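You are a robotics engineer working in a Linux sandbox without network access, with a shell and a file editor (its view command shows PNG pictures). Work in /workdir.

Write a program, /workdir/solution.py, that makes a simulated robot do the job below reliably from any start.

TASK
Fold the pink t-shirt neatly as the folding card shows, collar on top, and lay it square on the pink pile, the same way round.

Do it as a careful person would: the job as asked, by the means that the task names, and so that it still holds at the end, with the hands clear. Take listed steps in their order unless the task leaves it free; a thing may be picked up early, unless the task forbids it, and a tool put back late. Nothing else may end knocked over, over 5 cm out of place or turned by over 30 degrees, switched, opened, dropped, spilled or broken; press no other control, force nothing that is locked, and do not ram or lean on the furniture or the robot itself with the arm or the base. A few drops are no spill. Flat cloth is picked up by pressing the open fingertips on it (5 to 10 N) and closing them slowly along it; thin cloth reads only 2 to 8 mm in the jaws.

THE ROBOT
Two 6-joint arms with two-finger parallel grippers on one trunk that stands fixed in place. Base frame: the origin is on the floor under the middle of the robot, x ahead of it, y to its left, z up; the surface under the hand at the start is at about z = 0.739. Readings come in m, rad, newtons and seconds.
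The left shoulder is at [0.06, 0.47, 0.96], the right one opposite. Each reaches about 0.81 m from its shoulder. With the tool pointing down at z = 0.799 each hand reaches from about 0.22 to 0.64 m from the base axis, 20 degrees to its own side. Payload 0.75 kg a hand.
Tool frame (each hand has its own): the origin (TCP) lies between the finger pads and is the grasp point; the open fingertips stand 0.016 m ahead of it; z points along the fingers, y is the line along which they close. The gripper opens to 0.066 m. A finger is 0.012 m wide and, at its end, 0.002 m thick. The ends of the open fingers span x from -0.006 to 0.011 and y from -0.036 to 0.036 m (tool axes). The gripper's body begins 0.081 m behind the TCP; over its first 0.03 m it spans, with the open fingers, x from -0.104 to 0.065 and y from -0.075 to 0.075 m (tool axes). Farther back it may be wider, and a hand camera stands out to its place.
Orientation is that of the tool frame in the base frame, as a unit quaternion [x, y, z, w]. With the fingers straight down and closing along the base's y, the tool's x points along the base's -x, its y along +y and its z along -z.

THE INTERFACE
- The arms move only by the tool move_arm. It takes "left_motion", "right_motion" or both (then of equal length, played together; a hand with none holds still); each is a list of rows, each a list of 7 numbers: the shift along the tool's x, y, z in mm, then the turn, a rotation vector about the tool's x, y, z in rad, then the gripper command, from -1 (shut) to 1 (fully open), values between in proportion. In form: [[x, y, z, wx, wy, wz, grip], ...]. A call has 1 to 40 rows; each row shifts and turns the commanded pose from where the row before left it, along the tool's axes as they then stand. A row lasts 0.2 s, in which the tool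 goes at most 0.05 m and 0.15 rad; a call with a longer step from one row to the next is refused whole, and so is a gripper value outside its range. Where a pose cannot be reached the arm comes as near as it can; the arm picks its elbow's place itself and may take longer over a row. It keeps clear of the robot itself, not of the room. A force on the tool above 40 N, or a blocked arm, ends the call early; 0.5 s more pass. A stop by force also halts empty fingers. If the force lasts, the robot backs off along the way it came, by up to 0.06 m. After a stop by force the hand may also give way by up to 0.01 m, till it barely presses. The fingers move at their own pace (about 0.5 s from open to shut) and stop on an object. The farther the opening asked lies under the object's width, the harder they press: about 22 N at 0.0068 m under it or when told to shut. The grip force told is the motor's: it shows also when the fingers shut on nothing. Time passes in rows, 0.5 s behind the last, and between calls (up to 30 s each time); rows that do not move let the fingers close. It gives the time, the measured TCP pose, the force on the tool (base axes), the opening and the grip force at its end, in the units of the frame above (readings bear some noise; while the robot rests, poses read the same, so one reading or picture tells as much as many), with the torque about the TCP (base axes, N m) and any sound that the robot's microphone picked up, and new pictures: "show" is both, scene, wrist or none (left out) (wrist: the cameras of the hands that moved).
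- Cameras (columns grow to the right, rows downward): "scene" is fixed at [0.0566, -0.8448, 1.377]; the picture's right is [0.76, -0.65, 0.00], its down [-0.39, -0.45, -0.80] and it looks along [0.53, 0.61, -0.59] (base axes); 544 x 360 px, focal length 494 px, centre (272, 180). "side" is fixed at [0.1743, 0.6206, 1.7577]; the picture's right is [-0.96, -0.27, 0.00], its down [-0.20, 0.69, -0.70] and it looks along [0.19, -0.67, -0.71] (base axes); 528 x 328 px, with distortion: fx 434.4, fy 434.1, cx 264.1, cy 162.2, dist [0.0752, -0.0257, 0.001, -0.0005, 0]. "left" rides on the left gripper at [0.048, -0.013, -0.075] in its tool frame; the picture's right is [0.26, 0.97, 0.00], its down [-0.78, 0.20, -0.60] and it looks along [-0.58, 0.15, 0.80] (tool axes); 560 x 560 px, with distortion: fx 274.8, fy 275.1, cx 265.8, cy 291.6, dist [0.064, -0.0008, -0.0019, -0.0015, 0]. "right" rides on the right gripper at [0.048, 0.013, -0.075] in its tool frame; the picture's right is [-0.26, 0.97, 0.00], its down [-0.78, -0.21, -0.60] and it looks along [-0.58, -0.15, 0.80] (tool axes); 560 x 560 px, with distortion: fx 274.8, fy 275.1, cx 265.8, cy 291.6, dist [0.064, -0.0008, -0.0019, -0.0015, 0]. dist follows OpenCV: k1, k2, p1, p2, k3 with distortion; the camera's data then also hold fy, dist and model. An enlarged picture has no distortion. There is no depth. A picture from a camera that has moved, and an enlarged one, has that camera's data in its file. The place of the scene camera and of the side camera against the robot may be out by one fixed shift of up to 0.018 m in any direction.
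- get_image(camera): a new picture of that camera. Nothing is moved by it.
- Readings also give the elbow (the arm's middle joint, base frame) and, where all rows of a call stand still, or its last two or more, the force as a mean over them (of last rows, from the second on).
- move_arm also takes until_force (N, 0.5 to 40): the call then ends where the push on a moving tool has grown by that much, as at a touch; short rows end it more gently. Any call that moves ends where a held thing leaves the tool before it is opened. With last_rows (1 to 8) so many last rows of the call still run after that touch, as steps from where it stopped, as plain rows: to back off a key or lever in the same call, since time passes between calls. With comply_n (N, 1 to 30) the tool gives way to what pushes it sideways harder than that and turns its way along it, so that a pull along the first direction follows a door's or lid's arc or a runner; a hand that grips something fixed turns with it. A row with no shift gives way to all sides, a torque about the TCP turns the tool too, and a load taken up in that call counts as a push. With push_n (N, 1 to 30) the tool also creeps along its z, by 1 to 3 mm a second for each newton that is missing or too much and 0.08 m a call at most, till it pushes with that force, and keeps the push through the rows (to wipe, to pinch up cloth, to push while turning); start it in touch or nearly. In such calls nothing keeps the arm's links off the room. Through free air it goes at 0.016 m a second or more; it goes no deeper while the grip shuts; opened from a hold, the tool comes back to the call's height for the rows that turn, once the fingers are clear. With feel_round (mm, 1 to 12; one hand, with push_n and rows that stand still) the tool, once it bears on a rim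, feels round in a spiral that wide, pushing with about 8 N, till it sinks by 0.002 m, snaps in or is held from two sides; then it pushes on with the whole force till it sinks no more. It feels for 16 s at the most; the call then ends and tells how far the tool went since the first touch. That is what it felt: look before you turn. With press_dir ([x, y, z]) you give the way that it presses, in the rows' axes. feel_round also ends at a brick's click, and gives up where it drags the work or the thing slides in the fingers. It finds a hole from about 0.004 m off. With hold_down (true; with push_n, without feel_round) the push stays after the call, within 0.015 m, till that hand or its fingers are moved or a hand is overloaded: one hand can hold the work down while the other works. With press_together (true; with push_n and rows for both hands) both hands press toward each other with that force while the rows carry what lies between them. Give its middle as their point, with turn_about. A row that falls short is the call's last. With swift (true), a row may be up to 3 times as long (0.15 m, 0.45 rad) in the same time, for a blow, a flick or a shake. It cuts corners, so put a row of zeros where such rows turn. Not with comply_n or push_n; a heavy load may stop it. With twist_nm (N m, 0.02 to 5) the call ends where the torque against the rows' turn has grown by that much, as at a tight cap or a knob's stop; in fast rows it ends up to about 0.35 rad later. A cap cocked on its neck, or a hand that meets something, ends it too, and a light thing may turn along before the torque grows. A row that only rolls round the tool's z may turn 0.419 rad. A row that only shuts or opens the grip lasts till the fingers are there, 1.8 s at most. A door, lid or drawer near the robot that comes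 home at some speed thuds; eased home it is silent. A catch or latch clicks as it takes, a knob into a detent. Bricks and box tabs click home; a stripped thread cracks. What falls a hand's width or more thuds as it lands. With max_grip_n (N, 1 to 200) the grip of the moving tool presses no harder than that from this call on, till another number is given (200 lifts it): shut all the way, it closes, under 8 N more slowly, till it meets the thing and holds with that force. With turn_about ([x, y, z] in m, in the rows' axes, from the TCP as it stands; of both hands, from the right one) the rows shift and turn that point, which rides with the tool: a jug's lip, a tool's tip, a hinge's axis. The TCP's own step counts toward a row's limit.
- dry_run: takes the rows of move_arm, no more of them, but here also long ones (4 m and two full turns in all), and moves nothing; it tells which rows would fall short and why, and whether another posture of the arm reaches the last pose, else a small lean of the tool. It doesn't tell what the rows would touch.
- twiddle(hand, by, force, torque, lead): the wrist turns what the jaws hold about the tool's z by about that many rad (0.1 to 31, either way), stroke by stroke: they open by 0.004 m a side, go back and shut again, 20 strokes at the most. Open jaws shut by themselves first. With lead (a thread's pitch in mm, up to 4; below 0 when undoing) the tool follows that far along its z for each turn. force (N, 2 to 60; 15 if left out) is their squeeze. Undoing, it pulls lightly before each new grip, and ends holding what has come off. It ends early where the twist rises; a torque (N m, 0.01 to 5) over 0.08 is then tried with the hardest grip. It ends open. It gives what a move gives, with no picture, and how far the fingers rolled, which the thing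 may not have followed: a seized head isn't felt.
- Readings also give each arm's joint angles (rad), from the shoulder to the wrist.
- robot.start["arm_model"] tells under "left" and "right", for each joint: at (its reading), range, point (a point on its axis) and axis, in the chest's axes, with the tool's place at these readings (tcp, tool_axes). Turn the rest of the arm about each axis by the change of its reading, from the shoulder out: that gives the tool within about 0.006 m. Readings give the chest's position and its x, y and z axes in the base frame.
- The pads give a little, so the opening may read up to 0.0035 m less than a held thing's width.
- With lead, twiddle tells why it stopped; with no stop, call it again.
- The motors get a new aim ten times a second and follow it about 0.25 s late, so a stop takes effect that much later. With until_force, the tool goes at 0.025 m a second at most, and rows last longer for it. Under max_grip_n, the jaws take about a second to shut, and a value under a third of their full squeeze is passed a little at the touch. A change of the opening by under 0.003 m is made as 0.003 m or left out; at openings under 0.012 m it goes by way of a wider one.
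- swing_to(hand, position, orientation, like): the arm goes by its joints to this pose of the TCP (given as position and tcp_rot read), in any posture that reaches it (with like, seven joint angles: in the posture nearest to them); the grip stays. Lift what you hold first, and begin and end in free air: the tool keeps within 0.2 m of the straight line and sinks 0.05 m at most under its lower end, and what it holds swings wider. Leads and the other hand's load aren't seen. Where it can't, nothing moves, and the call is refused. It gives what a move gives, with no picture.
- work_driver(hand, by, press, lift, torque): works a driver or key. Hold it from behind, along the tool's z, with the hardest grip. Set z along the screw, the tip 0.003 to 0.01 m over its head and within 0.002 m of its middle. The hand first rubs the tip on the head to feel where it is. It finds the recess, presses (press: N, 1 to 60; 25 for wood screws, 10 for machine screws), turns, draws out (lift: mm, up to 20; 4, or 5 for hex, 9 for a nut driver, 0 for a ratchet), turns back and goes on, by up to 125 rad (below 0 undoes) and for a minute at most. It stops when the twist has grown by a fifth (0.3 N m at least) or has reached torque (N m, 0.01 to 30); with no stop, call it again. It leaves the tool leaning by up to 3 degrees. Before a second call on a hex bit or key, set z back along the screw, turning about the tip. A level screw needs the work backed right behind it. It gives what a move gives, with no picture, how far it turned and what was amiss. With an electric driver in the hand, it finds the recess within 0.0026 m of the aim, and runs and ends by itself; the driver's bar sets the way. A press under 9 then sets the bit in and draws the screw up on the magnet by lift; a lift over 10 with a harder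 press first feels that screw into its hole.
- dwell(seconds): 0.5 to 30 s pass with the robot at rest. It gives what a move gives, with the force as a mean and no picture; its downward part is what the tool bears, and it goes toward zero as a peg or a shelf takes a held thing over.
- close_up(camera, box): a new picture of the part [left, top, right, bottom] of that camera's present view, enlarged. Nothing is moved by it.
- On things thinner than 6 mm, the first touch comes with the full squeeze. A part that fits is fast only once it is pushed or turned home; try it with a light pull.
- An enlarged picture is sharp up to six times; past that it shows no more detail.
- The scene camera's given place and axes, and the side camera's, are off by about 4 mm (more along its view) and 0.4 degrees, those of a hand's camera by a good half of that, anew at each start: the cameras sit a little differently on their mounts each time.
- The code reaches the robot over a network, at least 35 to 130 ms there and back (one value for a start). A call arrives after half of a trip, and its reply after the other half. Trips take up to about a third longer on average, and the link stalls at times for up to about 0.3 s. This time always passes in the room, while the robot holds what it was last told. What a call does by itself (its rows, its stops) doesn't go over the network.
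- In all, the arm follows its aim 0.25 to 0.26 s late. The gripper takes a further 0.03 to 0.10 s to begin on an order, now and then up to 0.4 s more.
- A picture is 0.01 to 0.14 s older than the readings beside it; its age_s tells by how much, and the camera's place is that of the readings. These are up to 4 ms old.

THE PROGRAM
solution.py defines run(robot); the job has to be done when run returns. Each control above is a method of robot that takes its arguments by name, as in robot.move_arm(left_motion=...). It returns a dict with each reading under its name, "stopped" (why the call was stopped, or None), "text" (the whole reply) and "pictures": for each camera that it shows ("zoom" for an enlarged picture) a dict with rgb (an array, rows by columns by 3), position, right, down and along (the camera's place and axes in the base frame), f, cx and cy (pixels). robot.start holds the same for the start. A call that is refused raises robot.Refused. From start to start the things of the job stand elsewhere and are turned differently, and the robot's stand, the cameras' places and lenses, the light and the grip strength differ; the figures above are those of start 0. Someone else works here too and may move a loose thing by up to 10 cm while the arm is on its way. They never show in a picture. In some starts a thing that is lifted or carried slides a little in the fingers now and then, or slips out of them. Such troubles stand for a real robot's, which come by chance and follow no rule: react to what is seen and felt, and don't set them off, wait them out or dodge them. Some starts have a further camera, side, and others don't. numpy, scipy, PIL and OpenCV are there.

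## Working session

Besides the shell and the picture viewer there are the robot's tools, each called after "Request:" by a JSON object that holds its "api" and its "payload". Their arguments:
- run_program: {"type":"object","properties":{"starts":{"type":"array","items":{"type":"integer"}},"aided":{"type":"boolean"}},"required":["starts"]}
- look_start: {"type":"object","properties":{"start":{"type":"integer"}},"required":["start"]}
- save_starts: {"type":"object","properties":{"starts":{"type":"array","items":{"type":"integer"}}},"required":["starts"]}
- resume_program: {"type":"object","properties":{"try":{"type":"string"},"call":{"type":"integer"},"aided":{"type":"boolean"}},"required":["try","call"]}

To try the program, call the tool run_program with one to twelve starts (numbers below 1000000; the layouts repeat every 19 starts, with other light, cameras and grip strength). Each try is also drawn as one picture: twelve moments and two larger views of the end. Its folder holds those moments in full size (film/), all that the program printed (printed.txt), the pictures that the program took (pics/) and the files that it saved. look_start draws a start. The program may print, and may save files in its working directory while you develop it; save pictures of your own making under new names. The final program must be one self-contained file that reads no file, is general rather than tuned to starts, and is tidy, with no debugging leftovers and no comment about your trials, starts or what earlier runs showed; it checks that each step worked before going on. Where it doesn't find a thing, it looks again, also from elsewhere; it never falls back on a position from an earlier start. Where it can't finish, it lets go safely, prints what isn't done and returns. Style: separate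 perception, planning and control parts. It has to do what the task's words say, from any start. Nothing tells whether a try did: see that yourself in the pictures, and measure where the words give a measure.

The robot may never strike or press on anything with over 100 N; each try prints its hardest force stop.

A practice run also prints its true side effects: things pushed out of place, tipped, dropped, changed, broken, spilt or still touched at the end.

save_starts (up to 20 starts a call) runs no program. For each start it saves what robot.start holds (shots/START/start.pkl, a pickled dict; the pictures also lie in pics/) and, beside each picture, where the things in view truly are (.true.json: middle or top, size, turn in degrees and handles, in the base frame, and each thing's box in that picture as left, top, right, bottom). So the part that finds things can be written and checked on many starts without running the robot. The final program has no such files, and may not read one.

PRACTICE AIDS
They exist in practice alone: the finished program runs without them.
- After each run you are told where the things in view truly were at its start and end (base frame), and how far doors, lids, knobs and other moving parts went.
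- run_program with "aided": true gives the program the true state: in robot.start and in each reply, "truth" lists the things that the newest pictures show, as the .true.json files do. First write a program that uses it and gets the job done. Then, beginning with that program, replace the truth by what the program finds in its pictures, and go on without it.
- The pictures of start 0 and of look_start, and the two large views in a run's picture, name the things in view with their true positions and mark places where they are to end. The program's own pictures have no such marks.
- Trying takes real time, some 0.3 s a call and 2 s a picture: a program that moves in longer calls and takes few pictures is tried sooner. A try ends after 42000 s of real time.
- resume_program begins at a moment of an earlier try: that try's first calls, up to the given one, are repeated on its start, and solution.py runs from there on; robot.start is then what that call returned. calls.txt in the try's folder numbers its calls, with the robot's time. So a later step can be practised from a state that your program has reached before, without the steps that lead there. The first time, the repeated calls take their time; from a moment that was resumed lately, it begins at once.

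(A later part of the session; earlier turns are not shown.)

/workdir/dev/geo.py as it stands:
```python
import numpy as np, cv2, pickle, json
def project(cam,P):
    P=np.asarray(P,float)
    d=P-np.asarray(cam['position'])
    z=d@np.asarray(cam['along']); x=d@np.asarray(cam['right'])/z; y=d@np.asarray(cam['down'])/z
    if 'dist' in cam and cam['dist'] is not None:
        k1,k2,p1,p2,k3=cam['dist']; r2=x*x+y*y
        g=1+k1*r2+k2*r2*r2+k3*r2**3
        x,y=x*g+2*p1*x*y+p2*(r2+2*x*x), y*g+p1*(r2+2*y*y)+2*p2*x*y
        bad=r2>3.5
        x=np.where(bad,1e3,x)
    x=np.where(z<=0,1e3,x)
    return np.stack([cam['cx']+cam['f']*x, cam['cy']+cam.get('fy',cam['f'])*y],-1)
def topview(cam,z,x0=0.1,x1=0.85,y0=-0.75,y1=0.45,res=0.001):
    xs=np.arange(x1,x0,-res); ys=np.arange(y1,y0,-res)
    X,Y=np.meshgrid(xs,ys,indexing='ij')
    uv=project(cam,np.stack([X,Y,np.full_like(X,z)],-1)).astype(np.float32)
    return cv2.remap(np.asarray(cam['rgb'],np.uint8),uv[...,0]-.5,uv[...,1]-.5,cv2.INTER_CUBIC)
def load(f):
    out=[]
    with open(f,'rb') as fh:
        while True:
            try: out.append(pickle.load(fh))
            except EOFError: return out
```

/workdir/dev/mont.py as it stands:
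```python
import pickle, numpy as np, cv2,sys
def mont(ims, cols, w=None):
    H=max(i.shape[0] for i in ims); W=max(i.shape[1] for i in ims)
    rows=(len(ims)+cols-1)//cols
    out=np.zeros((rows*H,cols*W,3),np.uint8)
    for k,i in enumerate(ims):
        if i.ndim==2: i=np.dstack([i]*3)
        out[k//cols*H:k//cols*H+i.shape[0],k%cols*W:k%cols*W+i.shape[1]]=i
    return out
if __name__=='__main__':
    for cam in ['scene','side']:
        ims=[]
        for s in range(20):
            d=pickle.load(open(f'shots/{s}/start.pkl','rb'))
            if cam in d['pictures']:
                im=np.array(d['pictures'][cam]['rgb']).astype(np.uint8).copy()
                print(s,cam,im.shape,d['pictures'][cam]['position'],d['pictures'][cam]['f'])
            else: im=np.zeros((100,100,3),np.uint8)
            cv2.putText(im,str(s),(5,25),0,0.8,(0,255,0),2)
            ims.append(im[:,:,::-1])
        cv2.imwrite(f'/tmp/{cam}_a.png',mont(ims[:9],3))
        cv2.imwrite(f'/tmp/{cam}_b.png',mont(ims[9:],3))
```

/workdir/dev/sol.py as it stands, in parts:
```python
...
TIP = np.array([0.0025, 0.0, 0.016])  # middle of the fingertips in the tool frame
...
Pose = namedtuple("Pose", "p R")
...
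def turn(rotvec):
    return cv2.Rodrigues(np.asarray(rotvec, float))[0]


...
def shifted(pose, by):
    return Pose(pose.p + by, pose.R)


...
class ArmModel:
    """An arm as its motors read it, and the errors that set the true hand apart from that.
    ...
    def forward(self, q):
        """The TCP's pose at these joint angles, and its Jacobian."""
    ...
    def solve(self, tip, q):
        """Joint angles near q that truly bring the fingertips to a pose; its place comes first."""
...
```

View /tmp/m.png

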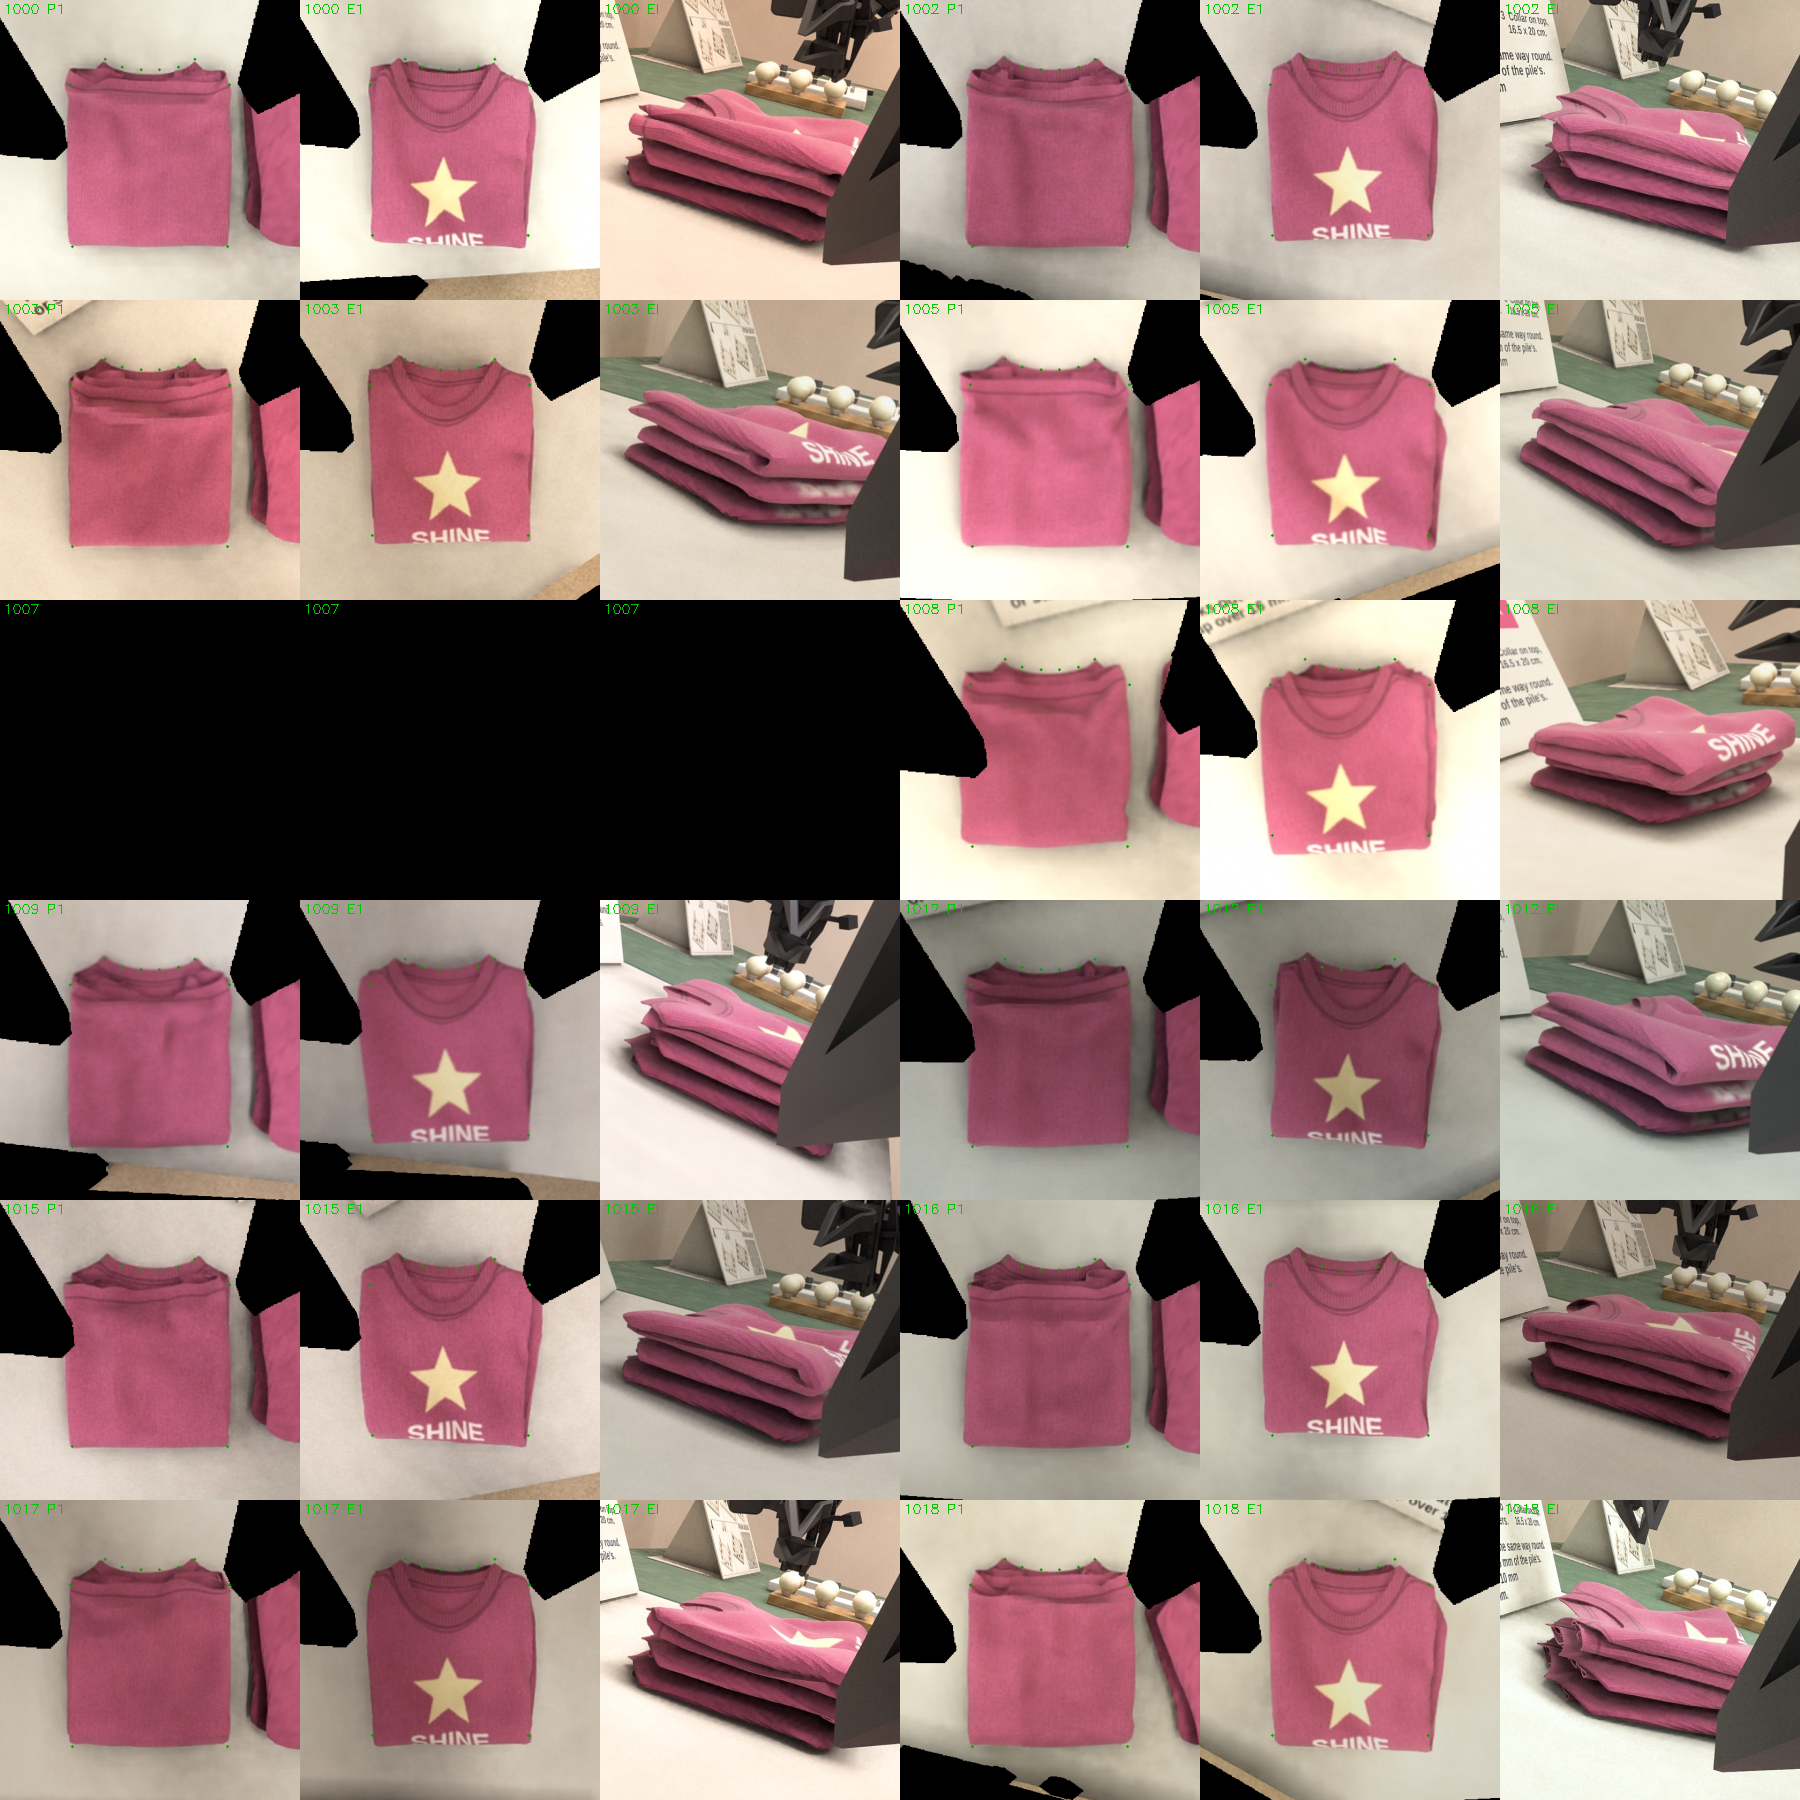

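View /workdir/runs/025_start1007/film.png

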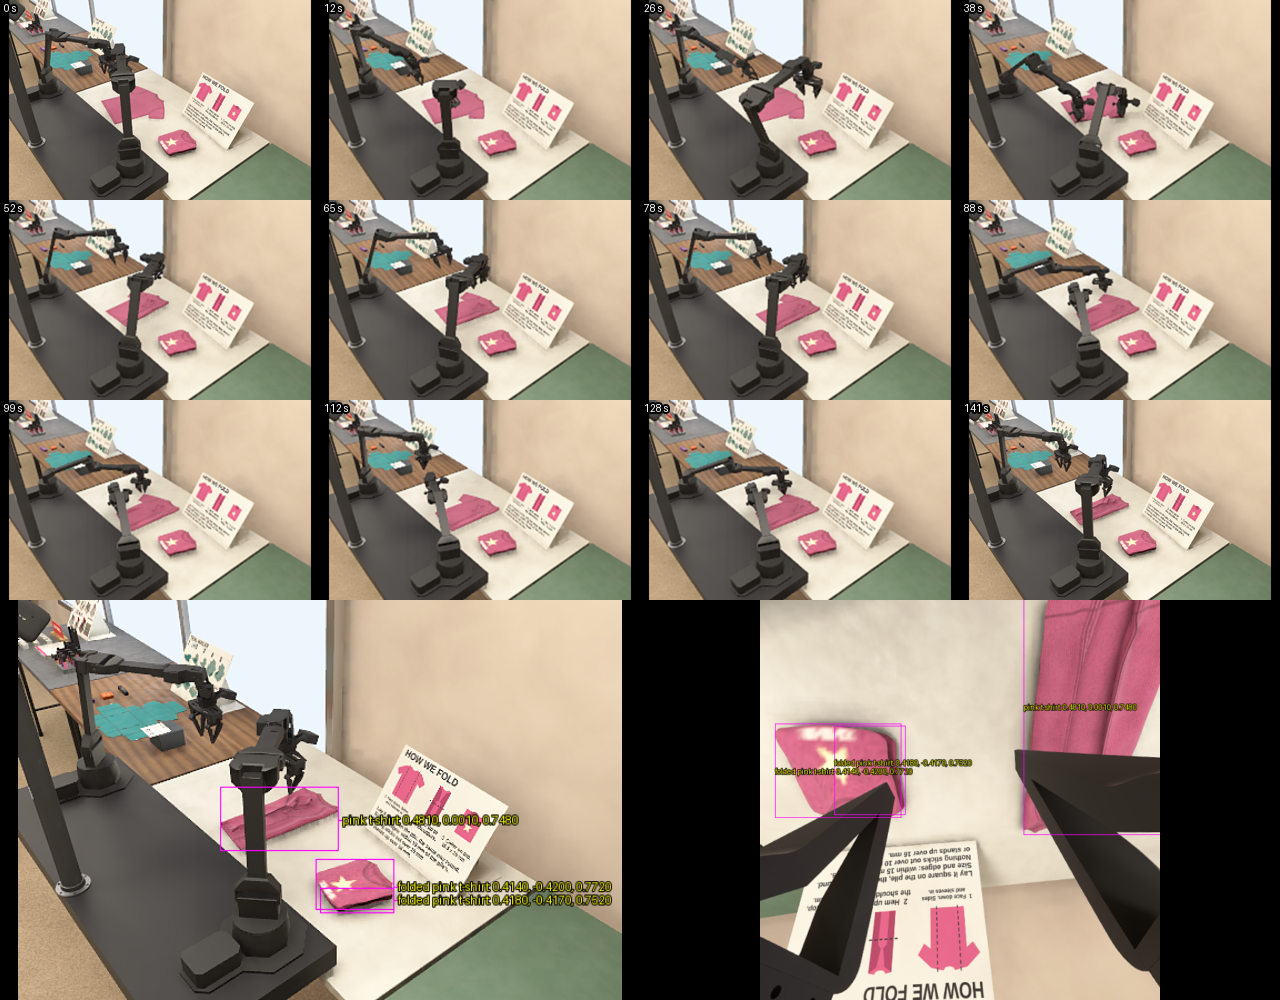

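```bash
cd /workdir && python3 - <<'EOF'
import sys; sys.path.insert(0,'dev')
from geo import load
import numpy as np
L=load('runs/025_start1007/log.pkl')
print(L[0][2]['arm_model']['left']['range'])
for i in (44,45,46,58,61,62,63,64,68,70,78,96,97,98,100,102,104,105):
    n,kw,r=L[i]; print(i,r['left_joint angles'],r['left_elbow'],r['left_position'],r['left_contact_force'],r['left_wrist_torque'])
print(L[63][2]['text']); print(np.round(L[63][1]['left_motion'],3)); print(L[104][2]['text'])
EOF
sed -n '/== R/,/== L/p' runs/025_start1007/dev.txt | cut -c1-200
```

```text
[[-3.05433, 3.05433], [-1.81514, 1.22173], [0.0, 0.0], [0.03491, 3.10669], [-3.05433, 3.05433], [-1.8326, 2.19911], [-3.05433, 3.05433]]
44 [1.101, 1.101, 0.0, 0.565, 0.051, 1.377, 1.093] [0.193, 0.207, 1.042] [0.3286, -0.0806, 0.8149] [-5.2, 12.7, 0.5] [0.06, -0.01, -0.05]
45 [1.101, 1.194, 0.0, 0.546, 0.051, 1.299, 1.1] [0.196, 0.202, 1.0149] [0.3306, -0.0845, 0.7661] [-2.3, 5.6, 5.5] [0.12, 0.04, 0.04]
46 [1.138, 1.206, 0.0, 0.583, 0.047, 0.853, 1.103] [0.186, 0.1961, 1.0118] [0.3425, -0.1599, 0.7719] [-3.0, 5.2, 5.6] [0.05, 0.06, 0.03]
58 [0.627, 1.122, 0.0, 0.59, -0.14, 1.225, 1.19] [0.3, 0.2958, 1.0358] [0.5889, 0.1198, 0.8] [-13.8, 8.4, 0.6] [-0.08, -0.03, -0.05]
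61 [0.627, 1.15, 0.0, 0.609, -0.15, 1.162, 1.161] [0.301, 0.295, 1.028] [0.5918, 0.1185, 0.779] [2.7, -2.4, 1.8] [0.01, 0.07, 0.09]
62 [0.628, 1.178, 0.0, 0.613, -0.161, 1.131, 1.173] [0.3031, 0.294, 1.0201] [0.5924, 0.1192, 0.7618] [-15.4, 10.6, 12.2] [0.09, 0.15, -0.01]
63 [0.63, 1.183, 0.0, 0.538, -0.155, 1.127, 1.175] [0.303, 0.2929, 1.018] [0.6059, 0.1068, 0.7848] [-30.9, 23.5, 10.4] [-0.02, -0.1, -0.07]
64 [0.63, 1.182, 0.0, 0.548, -0.148, 1.157, 1.161] [0.3019, 0.2932, 1.0191] [0.5989, 0.1103, 0.7805] [7.8, -4.2, -2.1] [0.0, -0.1, 0.06]
68 [0.616, 1.183, 0.0, 0.581, -0.106, 1.159, 1.134] [0.3049, 0.2969, 1.018] [0.5923, 0.1178, 0.7668] [-12.9, 9.4, 6.1] [0.13, 0.07, -0.05]
70 [0.616, 1.183, 0.0, 0.543, -0.108, 1.134, 1.145] [0.3049, 0.2969, 1.018] [0.6041, 0.1093, 0.7815] [-24.9, 18.2, 8.6] [0.0, -0.08, 0.01]
78 [0.613, 1.183, 0.0, 0.559, -0.091, 1.126, 1.134] [0.306, 0.2979, 1.018] [0.6016, 0.1098, 0.7759] [-28.4, 21.1, 8.5] [-0.03, -0.07, -0.07]
96 [0.611, 1.183, 0.0, 0.586, -0.096, 1.152, 1.136] [0.3058, 0.2981, 1.0179] [0.5926, 0.1183, 0.7646] [-23.8, 16.8, 7.5] [0.02, -0.06, -0.08]
97 [0.613, 1.183, 0.0, 0.581, -0.096, 1.114, 1.147] [0.3061, 0.297, 1.018] [0.5993, 0.1126, 0.7681] [-10.0, 6.7, 9.0] [0.05, 0.12, -0.06]
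98 [0.688, 1.1, 0.0, 0.574, -0.106, 1.101, 1.189] [0.288, 0.2829, 1.0431] [0.5859, 0.0634, 0.8271] [0.8, -0.6, -3.0] [0.09, 0.05, -0.06]
100 [0.595, 1.045, 0.0, 0.559, 0.063, 1.276, 1.096] [0.3001, 0.308, 1.0591] [0.5841, 0.1006, 0.8566] [-7.7, 4.7, -1.5] [0.04, 0.09, -0.04]
102 [0.733, 1.187, 0.0, 0.576, 0.061, 0.724, 0.232] [0.2831, 0.2691, 1.017] [0.587, -0.0159, 0.8018] [-10.5, 9.8, 7.7] [0.0, 0.09, 0.05]
104 [0.737, 1.182, 0.0, 0.536, 0.058, 0.75, 0.23] [0.282, 0.2679, 1.0191] [0.5895, -0.0205, 0.8193] [5.8, -5.3, 0.6] [0.06, 0.13, 0.03]
105 [0.733, 0.948, 0.0, 0.611, 0.063, 0.826, 0.232] [0.2671, 0.284, 1.0869] [0.5853, -0.0162, 0.9457] [13.2, -11.8, -0.6] [0.06, 0.1, 0.05]
clock: 88.2
left_position: [0.6059, 0.1068, 0.7848]
left_tcp_rot: [-0.243, 0.956, -0.068, 0.149]
left_contact_force: [-30.9, 23.5, 10.4]
left_wrist_torque: [-0.02, -0.1, -0.07]
left_opening: 0.0
left_grasp_force: 26.0
left_joint angles: [0.63, 1.183, 0.0, 0.538, -0.155, 1.127, 1.175]
left_elbow: [0.303, 0.2929, 1.018]
right_position: [0.3296, 0.0518, 0.758]
right_tcp_rot: [0.008, 0.999, -0.016, 0.042]
right_contact_force: [5.9, 13.7, 1.5]
right_wrist_torque: [-0.1, 0.02, -0.05]
right_opening: 0.0019
right_grasp_force: 32.7
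right_joint angles: [1.124, 1.124, 0.0, 0.712, -0.093, 1.3, 1.164]
right_elbow: [0.1881, -0.2029, 1.0359]
left joints allow a turn about the tool's z of: [4.189, -1.745]
right joints allow a turn about the tool's z of: [1.745, -4.189]
chest position: [-0.0001, 0.0, 0.96]
chest axes: [[1.0, 0.0, 0.0], [0.0, 1.0, 0.0], [0.0, 0.0, 1.0]]
[[-1.945e+00 -4.635e+00 -3.718e+00  1.000e-02 -4.000e-03 -0.000e+00
  -3.350e-01]
 [ 2.060e-01 -1.398e+00  2.010e-01  5.000e-03 -2.000e-03 -0.000e+00
  -4.300e-01]
 [ 3.800e-02 -1.656e+00  1.930e-01  7.000e-03 -3.000e-03 -0.000e+00
  -5.250e-01]
 [ 2.750e-01 -1.253e+00  2.000e-01  5.000e-03 -2.000e-03  0.000e+00
  -6.200e-01]
 [ 3.070e-01 -1.191e+00  2.070e-01  5.000e-03 -2.000e-03  0.000e+00
  -7.150e-01]
 [ 3.060e-01 -1.189e+00  2.120e-01  5.000e-03 -2.000e-03  0.000e+00
  -8.100e-01]
 [ 2.240e-01 -1.141e+00  2.310e-01  5.000e-03 -2.000e-03  0.000e+00
  -9.050e-01]
 [ 8.800e-02 -1.063e+00  2.580e-01  5.000e-03 -2.000e-03 -0.000e+00
  -1.000e+00]]
clock: 136.3
left_position: [0.5895, -0.0205, 0.8193]
left_tcp_rot: [0.222, 0.917, -0.177, 0.281]
left_contact_force: [5.8, -5.3, 0.6]
left_wrist_torque: [0.06, 0.13, 0.03]
left_opening: 0.018
left_grasp_force: 0.0
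left_joint angles: [0.737, 1.182, 0.0, 0.536, 0.058, 0.75, 0.23]
left_elbow: [0.282, 0.2679, 1.0191]
right_position: [0.3184, 0.0366, 0.7707]
right_tcp_rot: [0.004, 0.95, 0.311, 0.011]
right_contact_force: [-3.6, -4.4, 3.2]
right_wrist_torque: [0.02, -0.02, -0.06]
right_opening: 0.0182
right_grasp_force: 0.0
right_joint angles: [0.991, 0.747, 0.0, 1.587, 0.92, 0.393, 0.208]
right_elbow: [0.196, -0.263, 1.1401]
left joints allow a turn about the tool's z of: [3.316, -2.793]
right joints allow a turn about the tool's z of: [2.793, -3.316]
chest position: [-0.0001, 0.0, 0.96]
chest axes: [[1.0, 0.0, 0.0], [0.0, 1.0, 0.0], [0.0, 0.0, 1.0]]
stops so far: 1, the hardest at 40 N
stopped in row 2 (left hand): the force on the tool passed its limit at 40 N (the readings are from after the stop); the commanded pose is now the measured one
== R
[25] move 1s t=30.6 | l [266 -26 784] e[ 1.1  3.  -2.8] F[-4 10  0] o66.0 | r [ 494 -168  787] e[-4.3  1.9 -0.1] F[-7 -5  1] o66.0 
[26] get_ 1s t=None right
[27] get_ 1s t=None left
[28] move 1s t=31.9 | l [264 -27 765] e[ 0.8  1.7 -0.9] F[ 0 -3  3] o28.7 | r [ 494 -169  765] e[-2.5  2.  -0.6] F[2 1 1] o25.2 
[29] move 1s t=32.8 | r [ 495 -170  763] e[-1.9  1.  -2.7] F[-6 -4  2] o25.2 
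[30] move 10s t=34.0 | l [264 -24 747] e[0.  4.1 5.1] F[-6 13 13] o28.1 | r [ 497 -170  743] e[0.1 1.4 0.5] F[-1 -2  6] o25.2 
[31] move 14s t=34.8 | r [ 497 -170  743] e[0.5 1.7 1.5] F[-2  0  7] o25.2 
[32] move 52s t=37.5 | l [266 -24 748] e[-0.2 -6.5  6.6] F[  3 -10   4] o2.2 | r [ 506 -163  744] e[2.7 1.4 3.6] F[-8 -6  7] o2.4 
took {'right': ([-1.0, -2.0], 0.0024), 'left': ([-1.0, 0.0], 0.0022)}
[33] move 25s t=39.0 | l [271   7 776] e[-0.8  2.7 -6. ] F[  5 -10  -3] o2.0 | r [ 520 -113  823] e[ 0.7 -0.1 -2.6] F[-9 -8  0] o2.4 
[34] move 32s t=41.2 | l [ 312 -136  778] e[ 2.6  1.5 -4. ] F[ 1 -3  1] o2.0 | r [ 574 -195  821] e[-0.9  1.4 -4.8] F[-9 -5  0] o2.4 
[35] move 16s t=42.4 | l [310 -96 781] e[-1.6  0.9 -8.3] F[ 1 -4 -3] o2.0 | r [ 578 -107  835] e[-1.1 -0.5 -7.8] F[-4 -3 -1] o2.4 
[36] get_ 2s t=None right
[37] move 45s t=45.1 | l [298 -48 754] e[-1.4  3.  -7.5] F[ 4 -6 -4] o2.0 | r [564  23 756] e[ 0.1 -0.6 -5.7] F[2 2 3] o2.4 
[38] clos 2s t=None scene
release (273,-13,2.2) None
[39] move 18s t=46.7 | l [297 -45 763] e[-1.9  1.7 -6.1] F[ 4 -6 -5] o18.0 | r [569  30 775] e[5.3 1.5 5.8] F[2 2 2] o18.2 
[40] move 16s t=48.3 | l [299 -31 839] e[ 0.6  0.8 -4.7] F[-1  0 -4] o18.0 | r [566  42 836] e[ 3.  -0.9 -7.6] F[11 12 -1] o18.2 
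[41] move 2s t=52.0 | l [ 459  202 1008] e[-1.1  2.1 -3.1] F[-1 -1 -3] o66.0 | r [ 461 -119 1003] e[ 0.9  1.1 -8.4] F[8 6 1] o66.0 
[42] get_ 1s t=None left
[43] get_ 1s t=None right
Rx1 n 43 (273,-13,2.2) (272,-13,2.4) 0.82 [6. 6.] None -89:149 -81:145 -80:147 -80:231 -79:121 u2:381 u4:379 u3:380
== L
```

```bash
cd /workdir && cat > dev/jmax.py <<'EOF'
import sys,glob,pickle,re; sys.path.insert(0,'/workdir/dev')
from geo import load
import numpy as np
for p in sys.argv[1].split(','):
  for run in sorted(glob.glob(f'/workdir/runs/{p}*'),key=lambda r:int(re.findall(r'start(\d+)',r)[0])):
    L=[(i,r) for i,(n,kw,r) in enumerate(load(run+'/log.pkl')) if n=='move_arm']
    S=pickle.load(open(glob.glob(run+'/state_*.pkl')[0],'rb')); out=run.split('/')[-1]
    for h in ('left','right'):
        Q=np.array([r[h+'_joint angles'] for i,r in L]); F=np.array([np.linalg.norm(r[h+'_contact_force']) for i,r in L]); e=S['errors'][h]
        k=Q[:,1].argmax(); out+=f' | {h[0]} j2max {Q[k,1]:.3f}@{L[k][0]} off {e[1]-0.6*e[6]:+.3f} Fmax {F.max():.0f}@{L[F.argmax()][0]}(j2 {Q[F.argmax(),1]:.3f}) j5 {Q[:,5].max():.2f} j6 {np.abs(Q[:,6]).max():.2f}'
    print(out)
EOF
python3 dev/jmax.py 020,021,025
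```

```text
020_start0 | l j2max 1.190@63 off +0.004 Fmax 17@57(j2 1.124) j5 1.43 j6 2.46 | r j2max 1.215@72 off -0.000 Fmax 15@36(j2 1.011) j5 1.91 j6 2.39
020_start1 | l j2max 1.164@60 off +0.006 Fmax 17@46(j2 1.075) j5 1.51 j6 2.49 | r j2max 1.213@87 off +0.001 Fmax 16@135(j2 1.145) j5 1.97 j6 2.31
020_start2 | l j2max 1.178@86 off -0.007 Fmax 18@76(j2 1.105) j5 1.52 j6 2.51 | r j2max 1.225@94 off +0.002 Fmax 16@53(j2 1.009) j5 1.94 j6 2.37
020_start5 | l j2max 1.178@61 off +0.002 Fmax 18@101(j2 0.572) j5 1.50 j6 2.46 | r j2max 1.210@89 off -0.003 Fmax 17@31(j2 1.110) j5 1.90 j6 2.38
020_start6 | l j2max 1.162@57 off +0.003 Fmax 16@57(j2 1.162) j5 1.50 j6 2.50 | r j2max 1.213@86 off -0.002 Fmax 16@56(j2 1.134) j5 1.94 j6 2.28
020_start8 | l j2max 1.194@46 off +0.001 Fmax 17@47(j2 1.108) j5 1.51 j6 2.46 | r j2max 1.213@70 off -0.004 Fmax 21@120(j2 1.121) j5 1.98 j6 2.35
020_start9 | l j2max 1.178@57 off +0.001 Fmax 17@45(j2 1.089) j5 1.44 j6 2.44 | r j2max 1.203@85 off +0.000 Fmax 17@31(j2 1.096) j5 2.01 j6 2.35
020_start10 | l j2max 1.168@61 off +0.002 Fmax 15@46(j2 1.068) j5 1.47 j6 2.45 | r j2max 1.213@89 off -0.003 Fmax 17@77(j2 1.082) j5 2.00 j6 2.28
020_start11 | l j2max 1.169@47 off -0.001 Fmax 16@68(j2 1.028) j5 1.49 j6 2.58 | r j2max 1.222@76 off -0.003 Fmax 16@109(j2 1.148) j5 1.94 j6 2.31
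020_start12 | l j2max 1.157@75 off +0.002 Fmax 16@43(j2 1.087) j5 1.59 j6 2.56 | r j2max 1.210@86 off -0.001 Fmax 19@132(j2 1.141) j5 2.06 j6 2.32
020_start14 | l j2max 1.190@58 off -0.001 Fmax 16@59(j2 1.103) j5 1.48 j6 2.51 | r j2max 1.218@84 off -0.002 Fmax 17@69(j2 1.037) j5 1.94 j6 2.32
020_start15 | l j2max 1.166@59 off -0.001 Fmax 16@108(j2 1.140) j5 1.46 j6 2.44 | r j2max 1.215@84 off -0.000 Fmax 22@99(j2 0.562) j5 2.00 j6 2.41
021_start1 | l j2max 1.218@60 off +0.006 Fmax 16@113(j2 1.040) j5 1.51 j6 2.55 | r j2max 1.222@32 off +0.000 Fmax 17@134(j2 1.180) j5 2.17 j6 2.40
021_start2 | l j2max 1.225@82 off -0.006 Fmax 18@79(j2 1.045) j5 1.53 j6 2.55 | r j2max 1.222@53 off +0.002 Fmax 17@105(j2 0.553) j5 1.94 j6 2.47
021_start3 | l j2max 1.225@75 off +0.000 Fmax 16@70(j2 0.981) j5 1.52 j6 2.50 | r j2max 1.237@85 off -0.001 Fmax 16@133(j2 0.691) j5 2.12 j6 2.44
021_start4 | l j2max 1.206@74 off +0.002 Fmax 17@77(j2 1.101) j5 1.50 j6 2.49 | r j2max 1.220@49 off +0.002 Fmax 18@96(j2 0.548) j5 2.03 j6 2.46
021_start6 | l j2max 1.211@56 off +0.002 Fmax 17@70(j2 1.063) j5 1.49 j6 2.53 | r j2max 1.223@82 off -0.002 Fmax 17@30(j2 1.136) j5 1.94 j6 2.38
021_start7 | l j2max 1.234@79 off -0.006 Fmax 18@74(j2 1.052) j5 1.52 j6 2.52 | r j2max 1.223@54 off +0.002 Fmax 17@107(j2 1.168) j5 2.11 j6 2.42
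021_start9 | l j2max 1.215@56 off +0.001 Fmax 15@69(j2 1.056) j5 1.45 j6 2.52 | r j2max 1.218@30 off +0.000 Fmax 24@66(j2 1.030) j5 2.01 j6 2.43
021_start11 | l j2max 1.204@45 off -0.001 Fmax 16@46(j2 1.124) j5 1.48 j6 2.63 | r j2max 1.227@72 off -0.003 Fmax 17@95(j2 1.182) j5 1.94 j6 2.40
021_start13 | l j2max 1.208@57 off -0.002 Fmax 19@78(j2 1.187) j5 1.48 j6 2.68 | r j2max 1.218@30 off +0.000 Fmax 16@73(j2 1.138) j5 1.88 j6 2.40
021_start16 | l j2max 1.230@80 off -0.002 Fmax 17@81(j2 1.127) j5 1.50 j6 2.51 | r j2max 1.236@91 off -0.001 Fmax 18@45(j2 1.044) j5 2.07 j6 2.41
021_start17 | l j2max 1.234@80 off -0.004 Fmax 16@75(j2 1.072) j5 1.50 j6 2.48 | r j2max 1.223@57 off -0.000 Fmax 21@43(j2 1.199) j5 1.96 j6 2.46
021_start18 | l j2max 1.230@74 off -0.004 Fmax 16@44(j2 1.136) j5 1.51 j6 2.48 | r j2max 1.222@30 off +0.000 Fmax 18@66(j2 1.042) j5 2.09 j6 2.43
025_start1000 | l j2max 1.230@71 off +0.002 Fmax 17@67(j2 1.065) j5 1.59 j6 2.64 | r j2max 1.216@79 off -0.004 Fmax 18@103(j2 1.051) j5 2.05 j6 2.37
025_start1002 | l j2max 1.227@61 off -0.001 Fmax 18@78(j2 1.218) j5 1.52 j6 2.60 | r j2max 1.223@84 off -0.002 Fmax 17@35(j2 1.148) j5 1.96 j6 2.40
025_start1003 | l j2max 1.185@60 off -0.001 Fmax 18@61(j2 1.108) j5 1.51 j6 2.56 | r j2max 1.241@89 off +0.002 Fmax 15@46(j2 1.047) j5 2.10 j6 2.46
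025_start1005 | l j2max 1.234@77 off -0.000 Fmax 17@43(j2 1.068) j5 1.51 j6 2.50 | r j2max 1.222@83 off -0.001 Fmax 19@51(j2 1.211) j5 1.98 j6 2.48
025_start1007 | l j2max 1.206@46 off -0.000 Fmax 40@63(j2 1.183) j5 1.45 j6 2.00 | r j2max 1.229@37 off -0.002 Fmax 18@85(j2 1.103) j5 1.90 j6 1.82
025_start1008 | l j2max 1.210@58 off -0.001 Fmax 18@78(j2 1.180) j5 1.49 j6 2.54 | r j2max 1.225@30 off +0.001 Fmax 15@83(j2 1.178) j5 2.16 j6 2.40
025_start1009 | l j2max 1.234@75 off -0.006 Fmax 18@76(j2 1.127) j5 1.51 j6 2.57 | r j2max 1.236@86 off +0.001 Fmax 19@97(j2 0.560) j5 1.93 j6 2.46
025_start1012 | l j2max 1.208@61 off +0.001 Fmax 17@81(j2 1.058) j5 1.54 j6 2.57 | r j2max 1.213@90 off -0.002 Fmax 19@52(j2 1.150) j5 1.94 j6 2.43
025_start1015 | l j2max 1.225@64 off -0.002 Fmax 25@82(j2 0.578) j5 1.49 j6 2.53 | r j2max 1.229@39 off -0.001 Fmax 19@56(j2 1.154) j5 2.00 j6 2.40
025_start1016 | l j2max 1.210@56 off -0.001 Fmax 16@71(j2 1.192) j5 1.48 j6 2.52 | r j2max 1.227@79 off +0.005 Fmax 17@101(j2 1.052) j5 2.08 j6 2.42
025_start1017 | l j2max 1.220@65 off +0.004 Fmax 17@116(j2 1.028) j5 1.48 j6 2.45 | r j2max 1.227@28 off -0.003 Fmax 16@81(j2 1.150) j5 2.00 j6 2.43
025_start1018 | l j2max 1.222@48 off +0.000 Fmax 18@35(j2 1.127) j5 1.49 j6 2.65 | r j2max 1.210@74 off -0.001 Fmax 18@39(j2 1.194) j5 1.94 j6 2.39
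```

```bash
cd /workdir && ls runs/025_start1007/film runs/025_start1007/pics | grep png | tr '\n' ' '; python3 - <<'EOF'
import sys,glob,pickle; sys.path.insert(0,'dev')
from geo import load
from sol import *
from mont import mont
fs=sorted(glob.glob('runs/025_start1007/film/*.png'))
ims=[cv2.resize(cv2.imread(f)[30:230,20:300],None,fx=3,fy=3,interpolation=cv2.INTER_CUBIC) for f in fs if any(t in f for t in ('_88s','_128s'))]
cv2.imwrite('/tmp/m.png',mont(ims,2))
L=load('runs/025_start1007/log.pkl'); M=ArmModel(L[0][2],'left')
r=L[0][2]; c=Pose(np.array(r['left_position']),Rotation.from_quat(r['left_tcp_rot']).as_matrix()); M.limits=M.limits*1.2
np.set_printoptions(precision=3,suppress=True,linewidth=200); print()
for i,(n,kw,r) in enumerate(L):
    if 'left_motion' not in kw: continue
    for row in kw['left_motion']: c=Pose(c.p+c.R@row[:3]/1000,c.R@turn(row[3:6]))
    q=np.array(r['left_joint angles'])[M.used]; qc=M.solve(shifted(c,c.R@TIP),q)
    J=M.forward(q)[1]; tau=J.T@np.r_[r['left_contact_force'],r['left_wrist_torque']]
    if qc[1]>1.1: print(i,'q',q[:3],'cmd-q',qc-q,'tau',tau[:3])
EOF
```

```text
00_0s.png 01_12s.png 02_26s.png 03_38s.png 04_52s.png 05_65s.png 06_78s.png 07_88s.png 08_99s.png 09_112s.png 10_128s.png 11_141s.png 000_left.png 000_right.png 000_scene.png 000_side.png 002_left.png 003_right.png 006_left.png 007_right.png 009_left.png 010_right.png 013_left.png 014_right.png 016_left.png 017_right.png 020_left.png 021_right.png 023_right.png 026_right.png 028_right.png 030_right.png 032_left.png 042_right.png 045_zoom.png 050_left.png 051_right.png 059_left.png 060_right.png 068_left.png 069_right.png 072_left.png 073_right.png 080_left.png 088_left.png 100_zoom.png 105_left.png 106_right.png 109_left.png 110_right.png 121_left.png 124_zoom.png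 
34 q [1.161 1.166 0.538] cmd-q [ 0.006 -0.017  0.039  0.007 -0.031  0.001] tau [ 0.095 -1.311 -1.153]
35 q [1.138 1.141 0.55 ] cmd-q [-0.004 -0.037  0.028  0.006 -0.017 -0.008] tau [0.212 1.397 0.09 ]
44 q [1.101 1.101 0.565] cmd-q [-0.    -0.001  0.005  0.006 -0.012  0.006] tau [-0.496  1.716  2.995]
45 q [1.101 1.194 0.546] cmd-q [-0.     0.002  0.021  0.006 -0.015 -0.001] tau [-0.28  -2.099 -0.112]
46 q [1.138 1.206 0.583] cmd-q [ 0.005  0.01   0.032  0.012 -0.025 -0.008] tau [ 0.386 -2.667 -0.67 ]
47 q [1.14  1.152 0.546] cmd-q [ 0.003 -0.042  0.026  0.012 -0.01  -0.008] tau [ 0.03   0.972 -0.693]
51 q [1.11  1.101 0.597] cmd-q [ 0.001  0.008 -0.01   0.013  0.005 -0.001] tau [-0.021 -1.441 -1.657]
52 q [1.112 1.197 0.553] cmd-q [-0.001  0.007  0.026  0.007 -0.025 -0.001] tau [ 0.395 -1.509  1.649]
53 q [1.127 1.204 0.59 ] cmd-q [ 0.01   0.012  0.021  0.014 -0.009 -0.003] tau [-1.051 -4.908 -3.145]
54 q [1.134 1.145 0.565] cmd-q [ 0.003 -0.039  0.012  0.012 -0.016 -0.005] tau [-0.277  2.516  1.382]
58 q [0.627 1.122 0.59 ] cmd-q [-0.004  0.006 -0.009 -0.005 -0.001  0.009] tau [0.447 2.116 3.526]
61 q [0.627 1.15  0.609] cmd-q [ 0.     0.008  0.004 -0.013 -0.002 -0.002] tau [ 0.238 -1.734 -1.443]
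62 q [0.628 1.178 0.613] cmd-q [-0.001  0.02  -0.002 -0.005 -0.011  0.005] tau [-0.233 -3.888  0.89 ]
63 q [0.63  1.183 0.538] cmd-q [ 0.006  0.03   0.036 -0.013 -0.033  0.009] tau [-1.527 -0.09   5.298]
64 q [0.63  1.182 0.548] cmd-q [ 0.007 -0.038  0.03  -0.012 -0.011  0.001] tau [-0.6   -0.304 -1.449]
65 q [0.63  1.154 0.562] cmd-q [-0.003 -0.043  0.037 -0.008 -0.012  0.001] tau [ 0.705 -1.384 -3.425]
67 q [0.616 1.164 0.576] cmd-q [-0.003 -0.01   0.039 -0.005 -0.016 -0.003] tau [ 0.148 -2.681 -1.926]
68 q [0.616 1.183 0.581] cmd-q [-0.003  0.01   0.034 -0.012 -0.024  0.013] tau [-0.4   -0.677  2.086]
69 q [0.614 1.183 0.581] cmd-q [-0.001  0.013  0.032 -0.011 -0.026  0.014] tau [-0.256 -0.093  3.438]
70 q [0.616 1.183 0.543] cmd-q [ 0.007  0.029  0.031 -0.014 -0.024  0.009] tau [-0.919 -0.16   4.222]
71 q [0.618 1.175 0.562] cmd-q [ 0.006 -0.032  0.016 -0.006 -0.002 -0.001] tau [-0.266 -0.694 -2.966]
72 q [0.616 1.14  0.585] cmd-q [-0.003 -0.032  0.015 -0.007 -0.008 -0.001] tau [ 0.46  -1.03  -3.241]
74 q [0.611 1.152 0.588] cmd-q [-0.003  0.012 -0.013 -0.003  0.006 -0.005] tau [-0.167 -0.505  0.466]
75 q [0.611 1.183 0.572] cmd-q [-0.003  0.02   0.011 -0.01  -0.014  0.009] tau [-0.628  0.34   3.346]
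76 q [0.611 1.183 0.572] cmd-q [-0.003  0.023  0.01  -0.011 -0.009  0.006] tau [ 0.177 -0.164  2.329]
77 q [0.611 1.183 0.571] cmd-q [-0.003  0.027  0.008 -0.01  -0.012  0.007] tau [0.111 1.683 5.534]
78 q [0.613 1.183 0.559] cmd-q [ 0.005  0.032  0.014 -0.011 -0.018  0.008] tau [-1.109  0.92   5.536]
79 q [0.613 1.18  0.559] cmd-q [ 0.005 -0.034  0.019 -0.008 -0.015  0.002] tau [-0.14  -0.65  -2.757]
89 q [0.611 1.121 0.588] cmd-q [-0.004 -0.     0.002 -0.007 -0.009  0.005] tau [0.02  1.683 3.298]
92 q [0.611 1.15  0.588] cmd-q [-0.001  0.008 -0.002 -0.007 -0.005  0.005] tau [-0.593 -0.204  0.656]
93 q [0.611 1.183 0.59 ] cmd-q [-0.001  0.014  0.004 -0.01  -0.011  0.004] tau [0.158 0.756 3.052]
94 q [0.611 1.183 0.59 ] cmd-q [-0.001  0.019  0.002 -0.01  -0.01   0.005] tau [-0.088 -0.358  2.196]
95 q [0.611 1.183 0.59 ] cmd-q [-0.001  0.023 -0.    -0.01  -0.01   0.006] tau [-0.08   0.012  2.68 ]
96 q [0.611 1.183 0.586] cmd-q [-0.001  0.027  0.001 -0.008 -0.013  0.006] tau [-0.5    0.85   4.802]
97 q [0.613 1.183 0.581] cmd-q [ 0.006  0.033  0.019 -0.011 -0.015  0.003] tau [ 0.029 -3.394  0.011]
102 q [0.733 1.187 0.576] cmd-q [ 0.005  0.029  0.029 -0.006 -0.02  -0.005] tau [-0.119 -3.179 -0.044]
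104 q [0.737 1.182 0.536] cmd-q [ 0.006  0.034  0.029 -0.003 -0.029  0.007] tau [-0.073 -1.406 -1.686]
```

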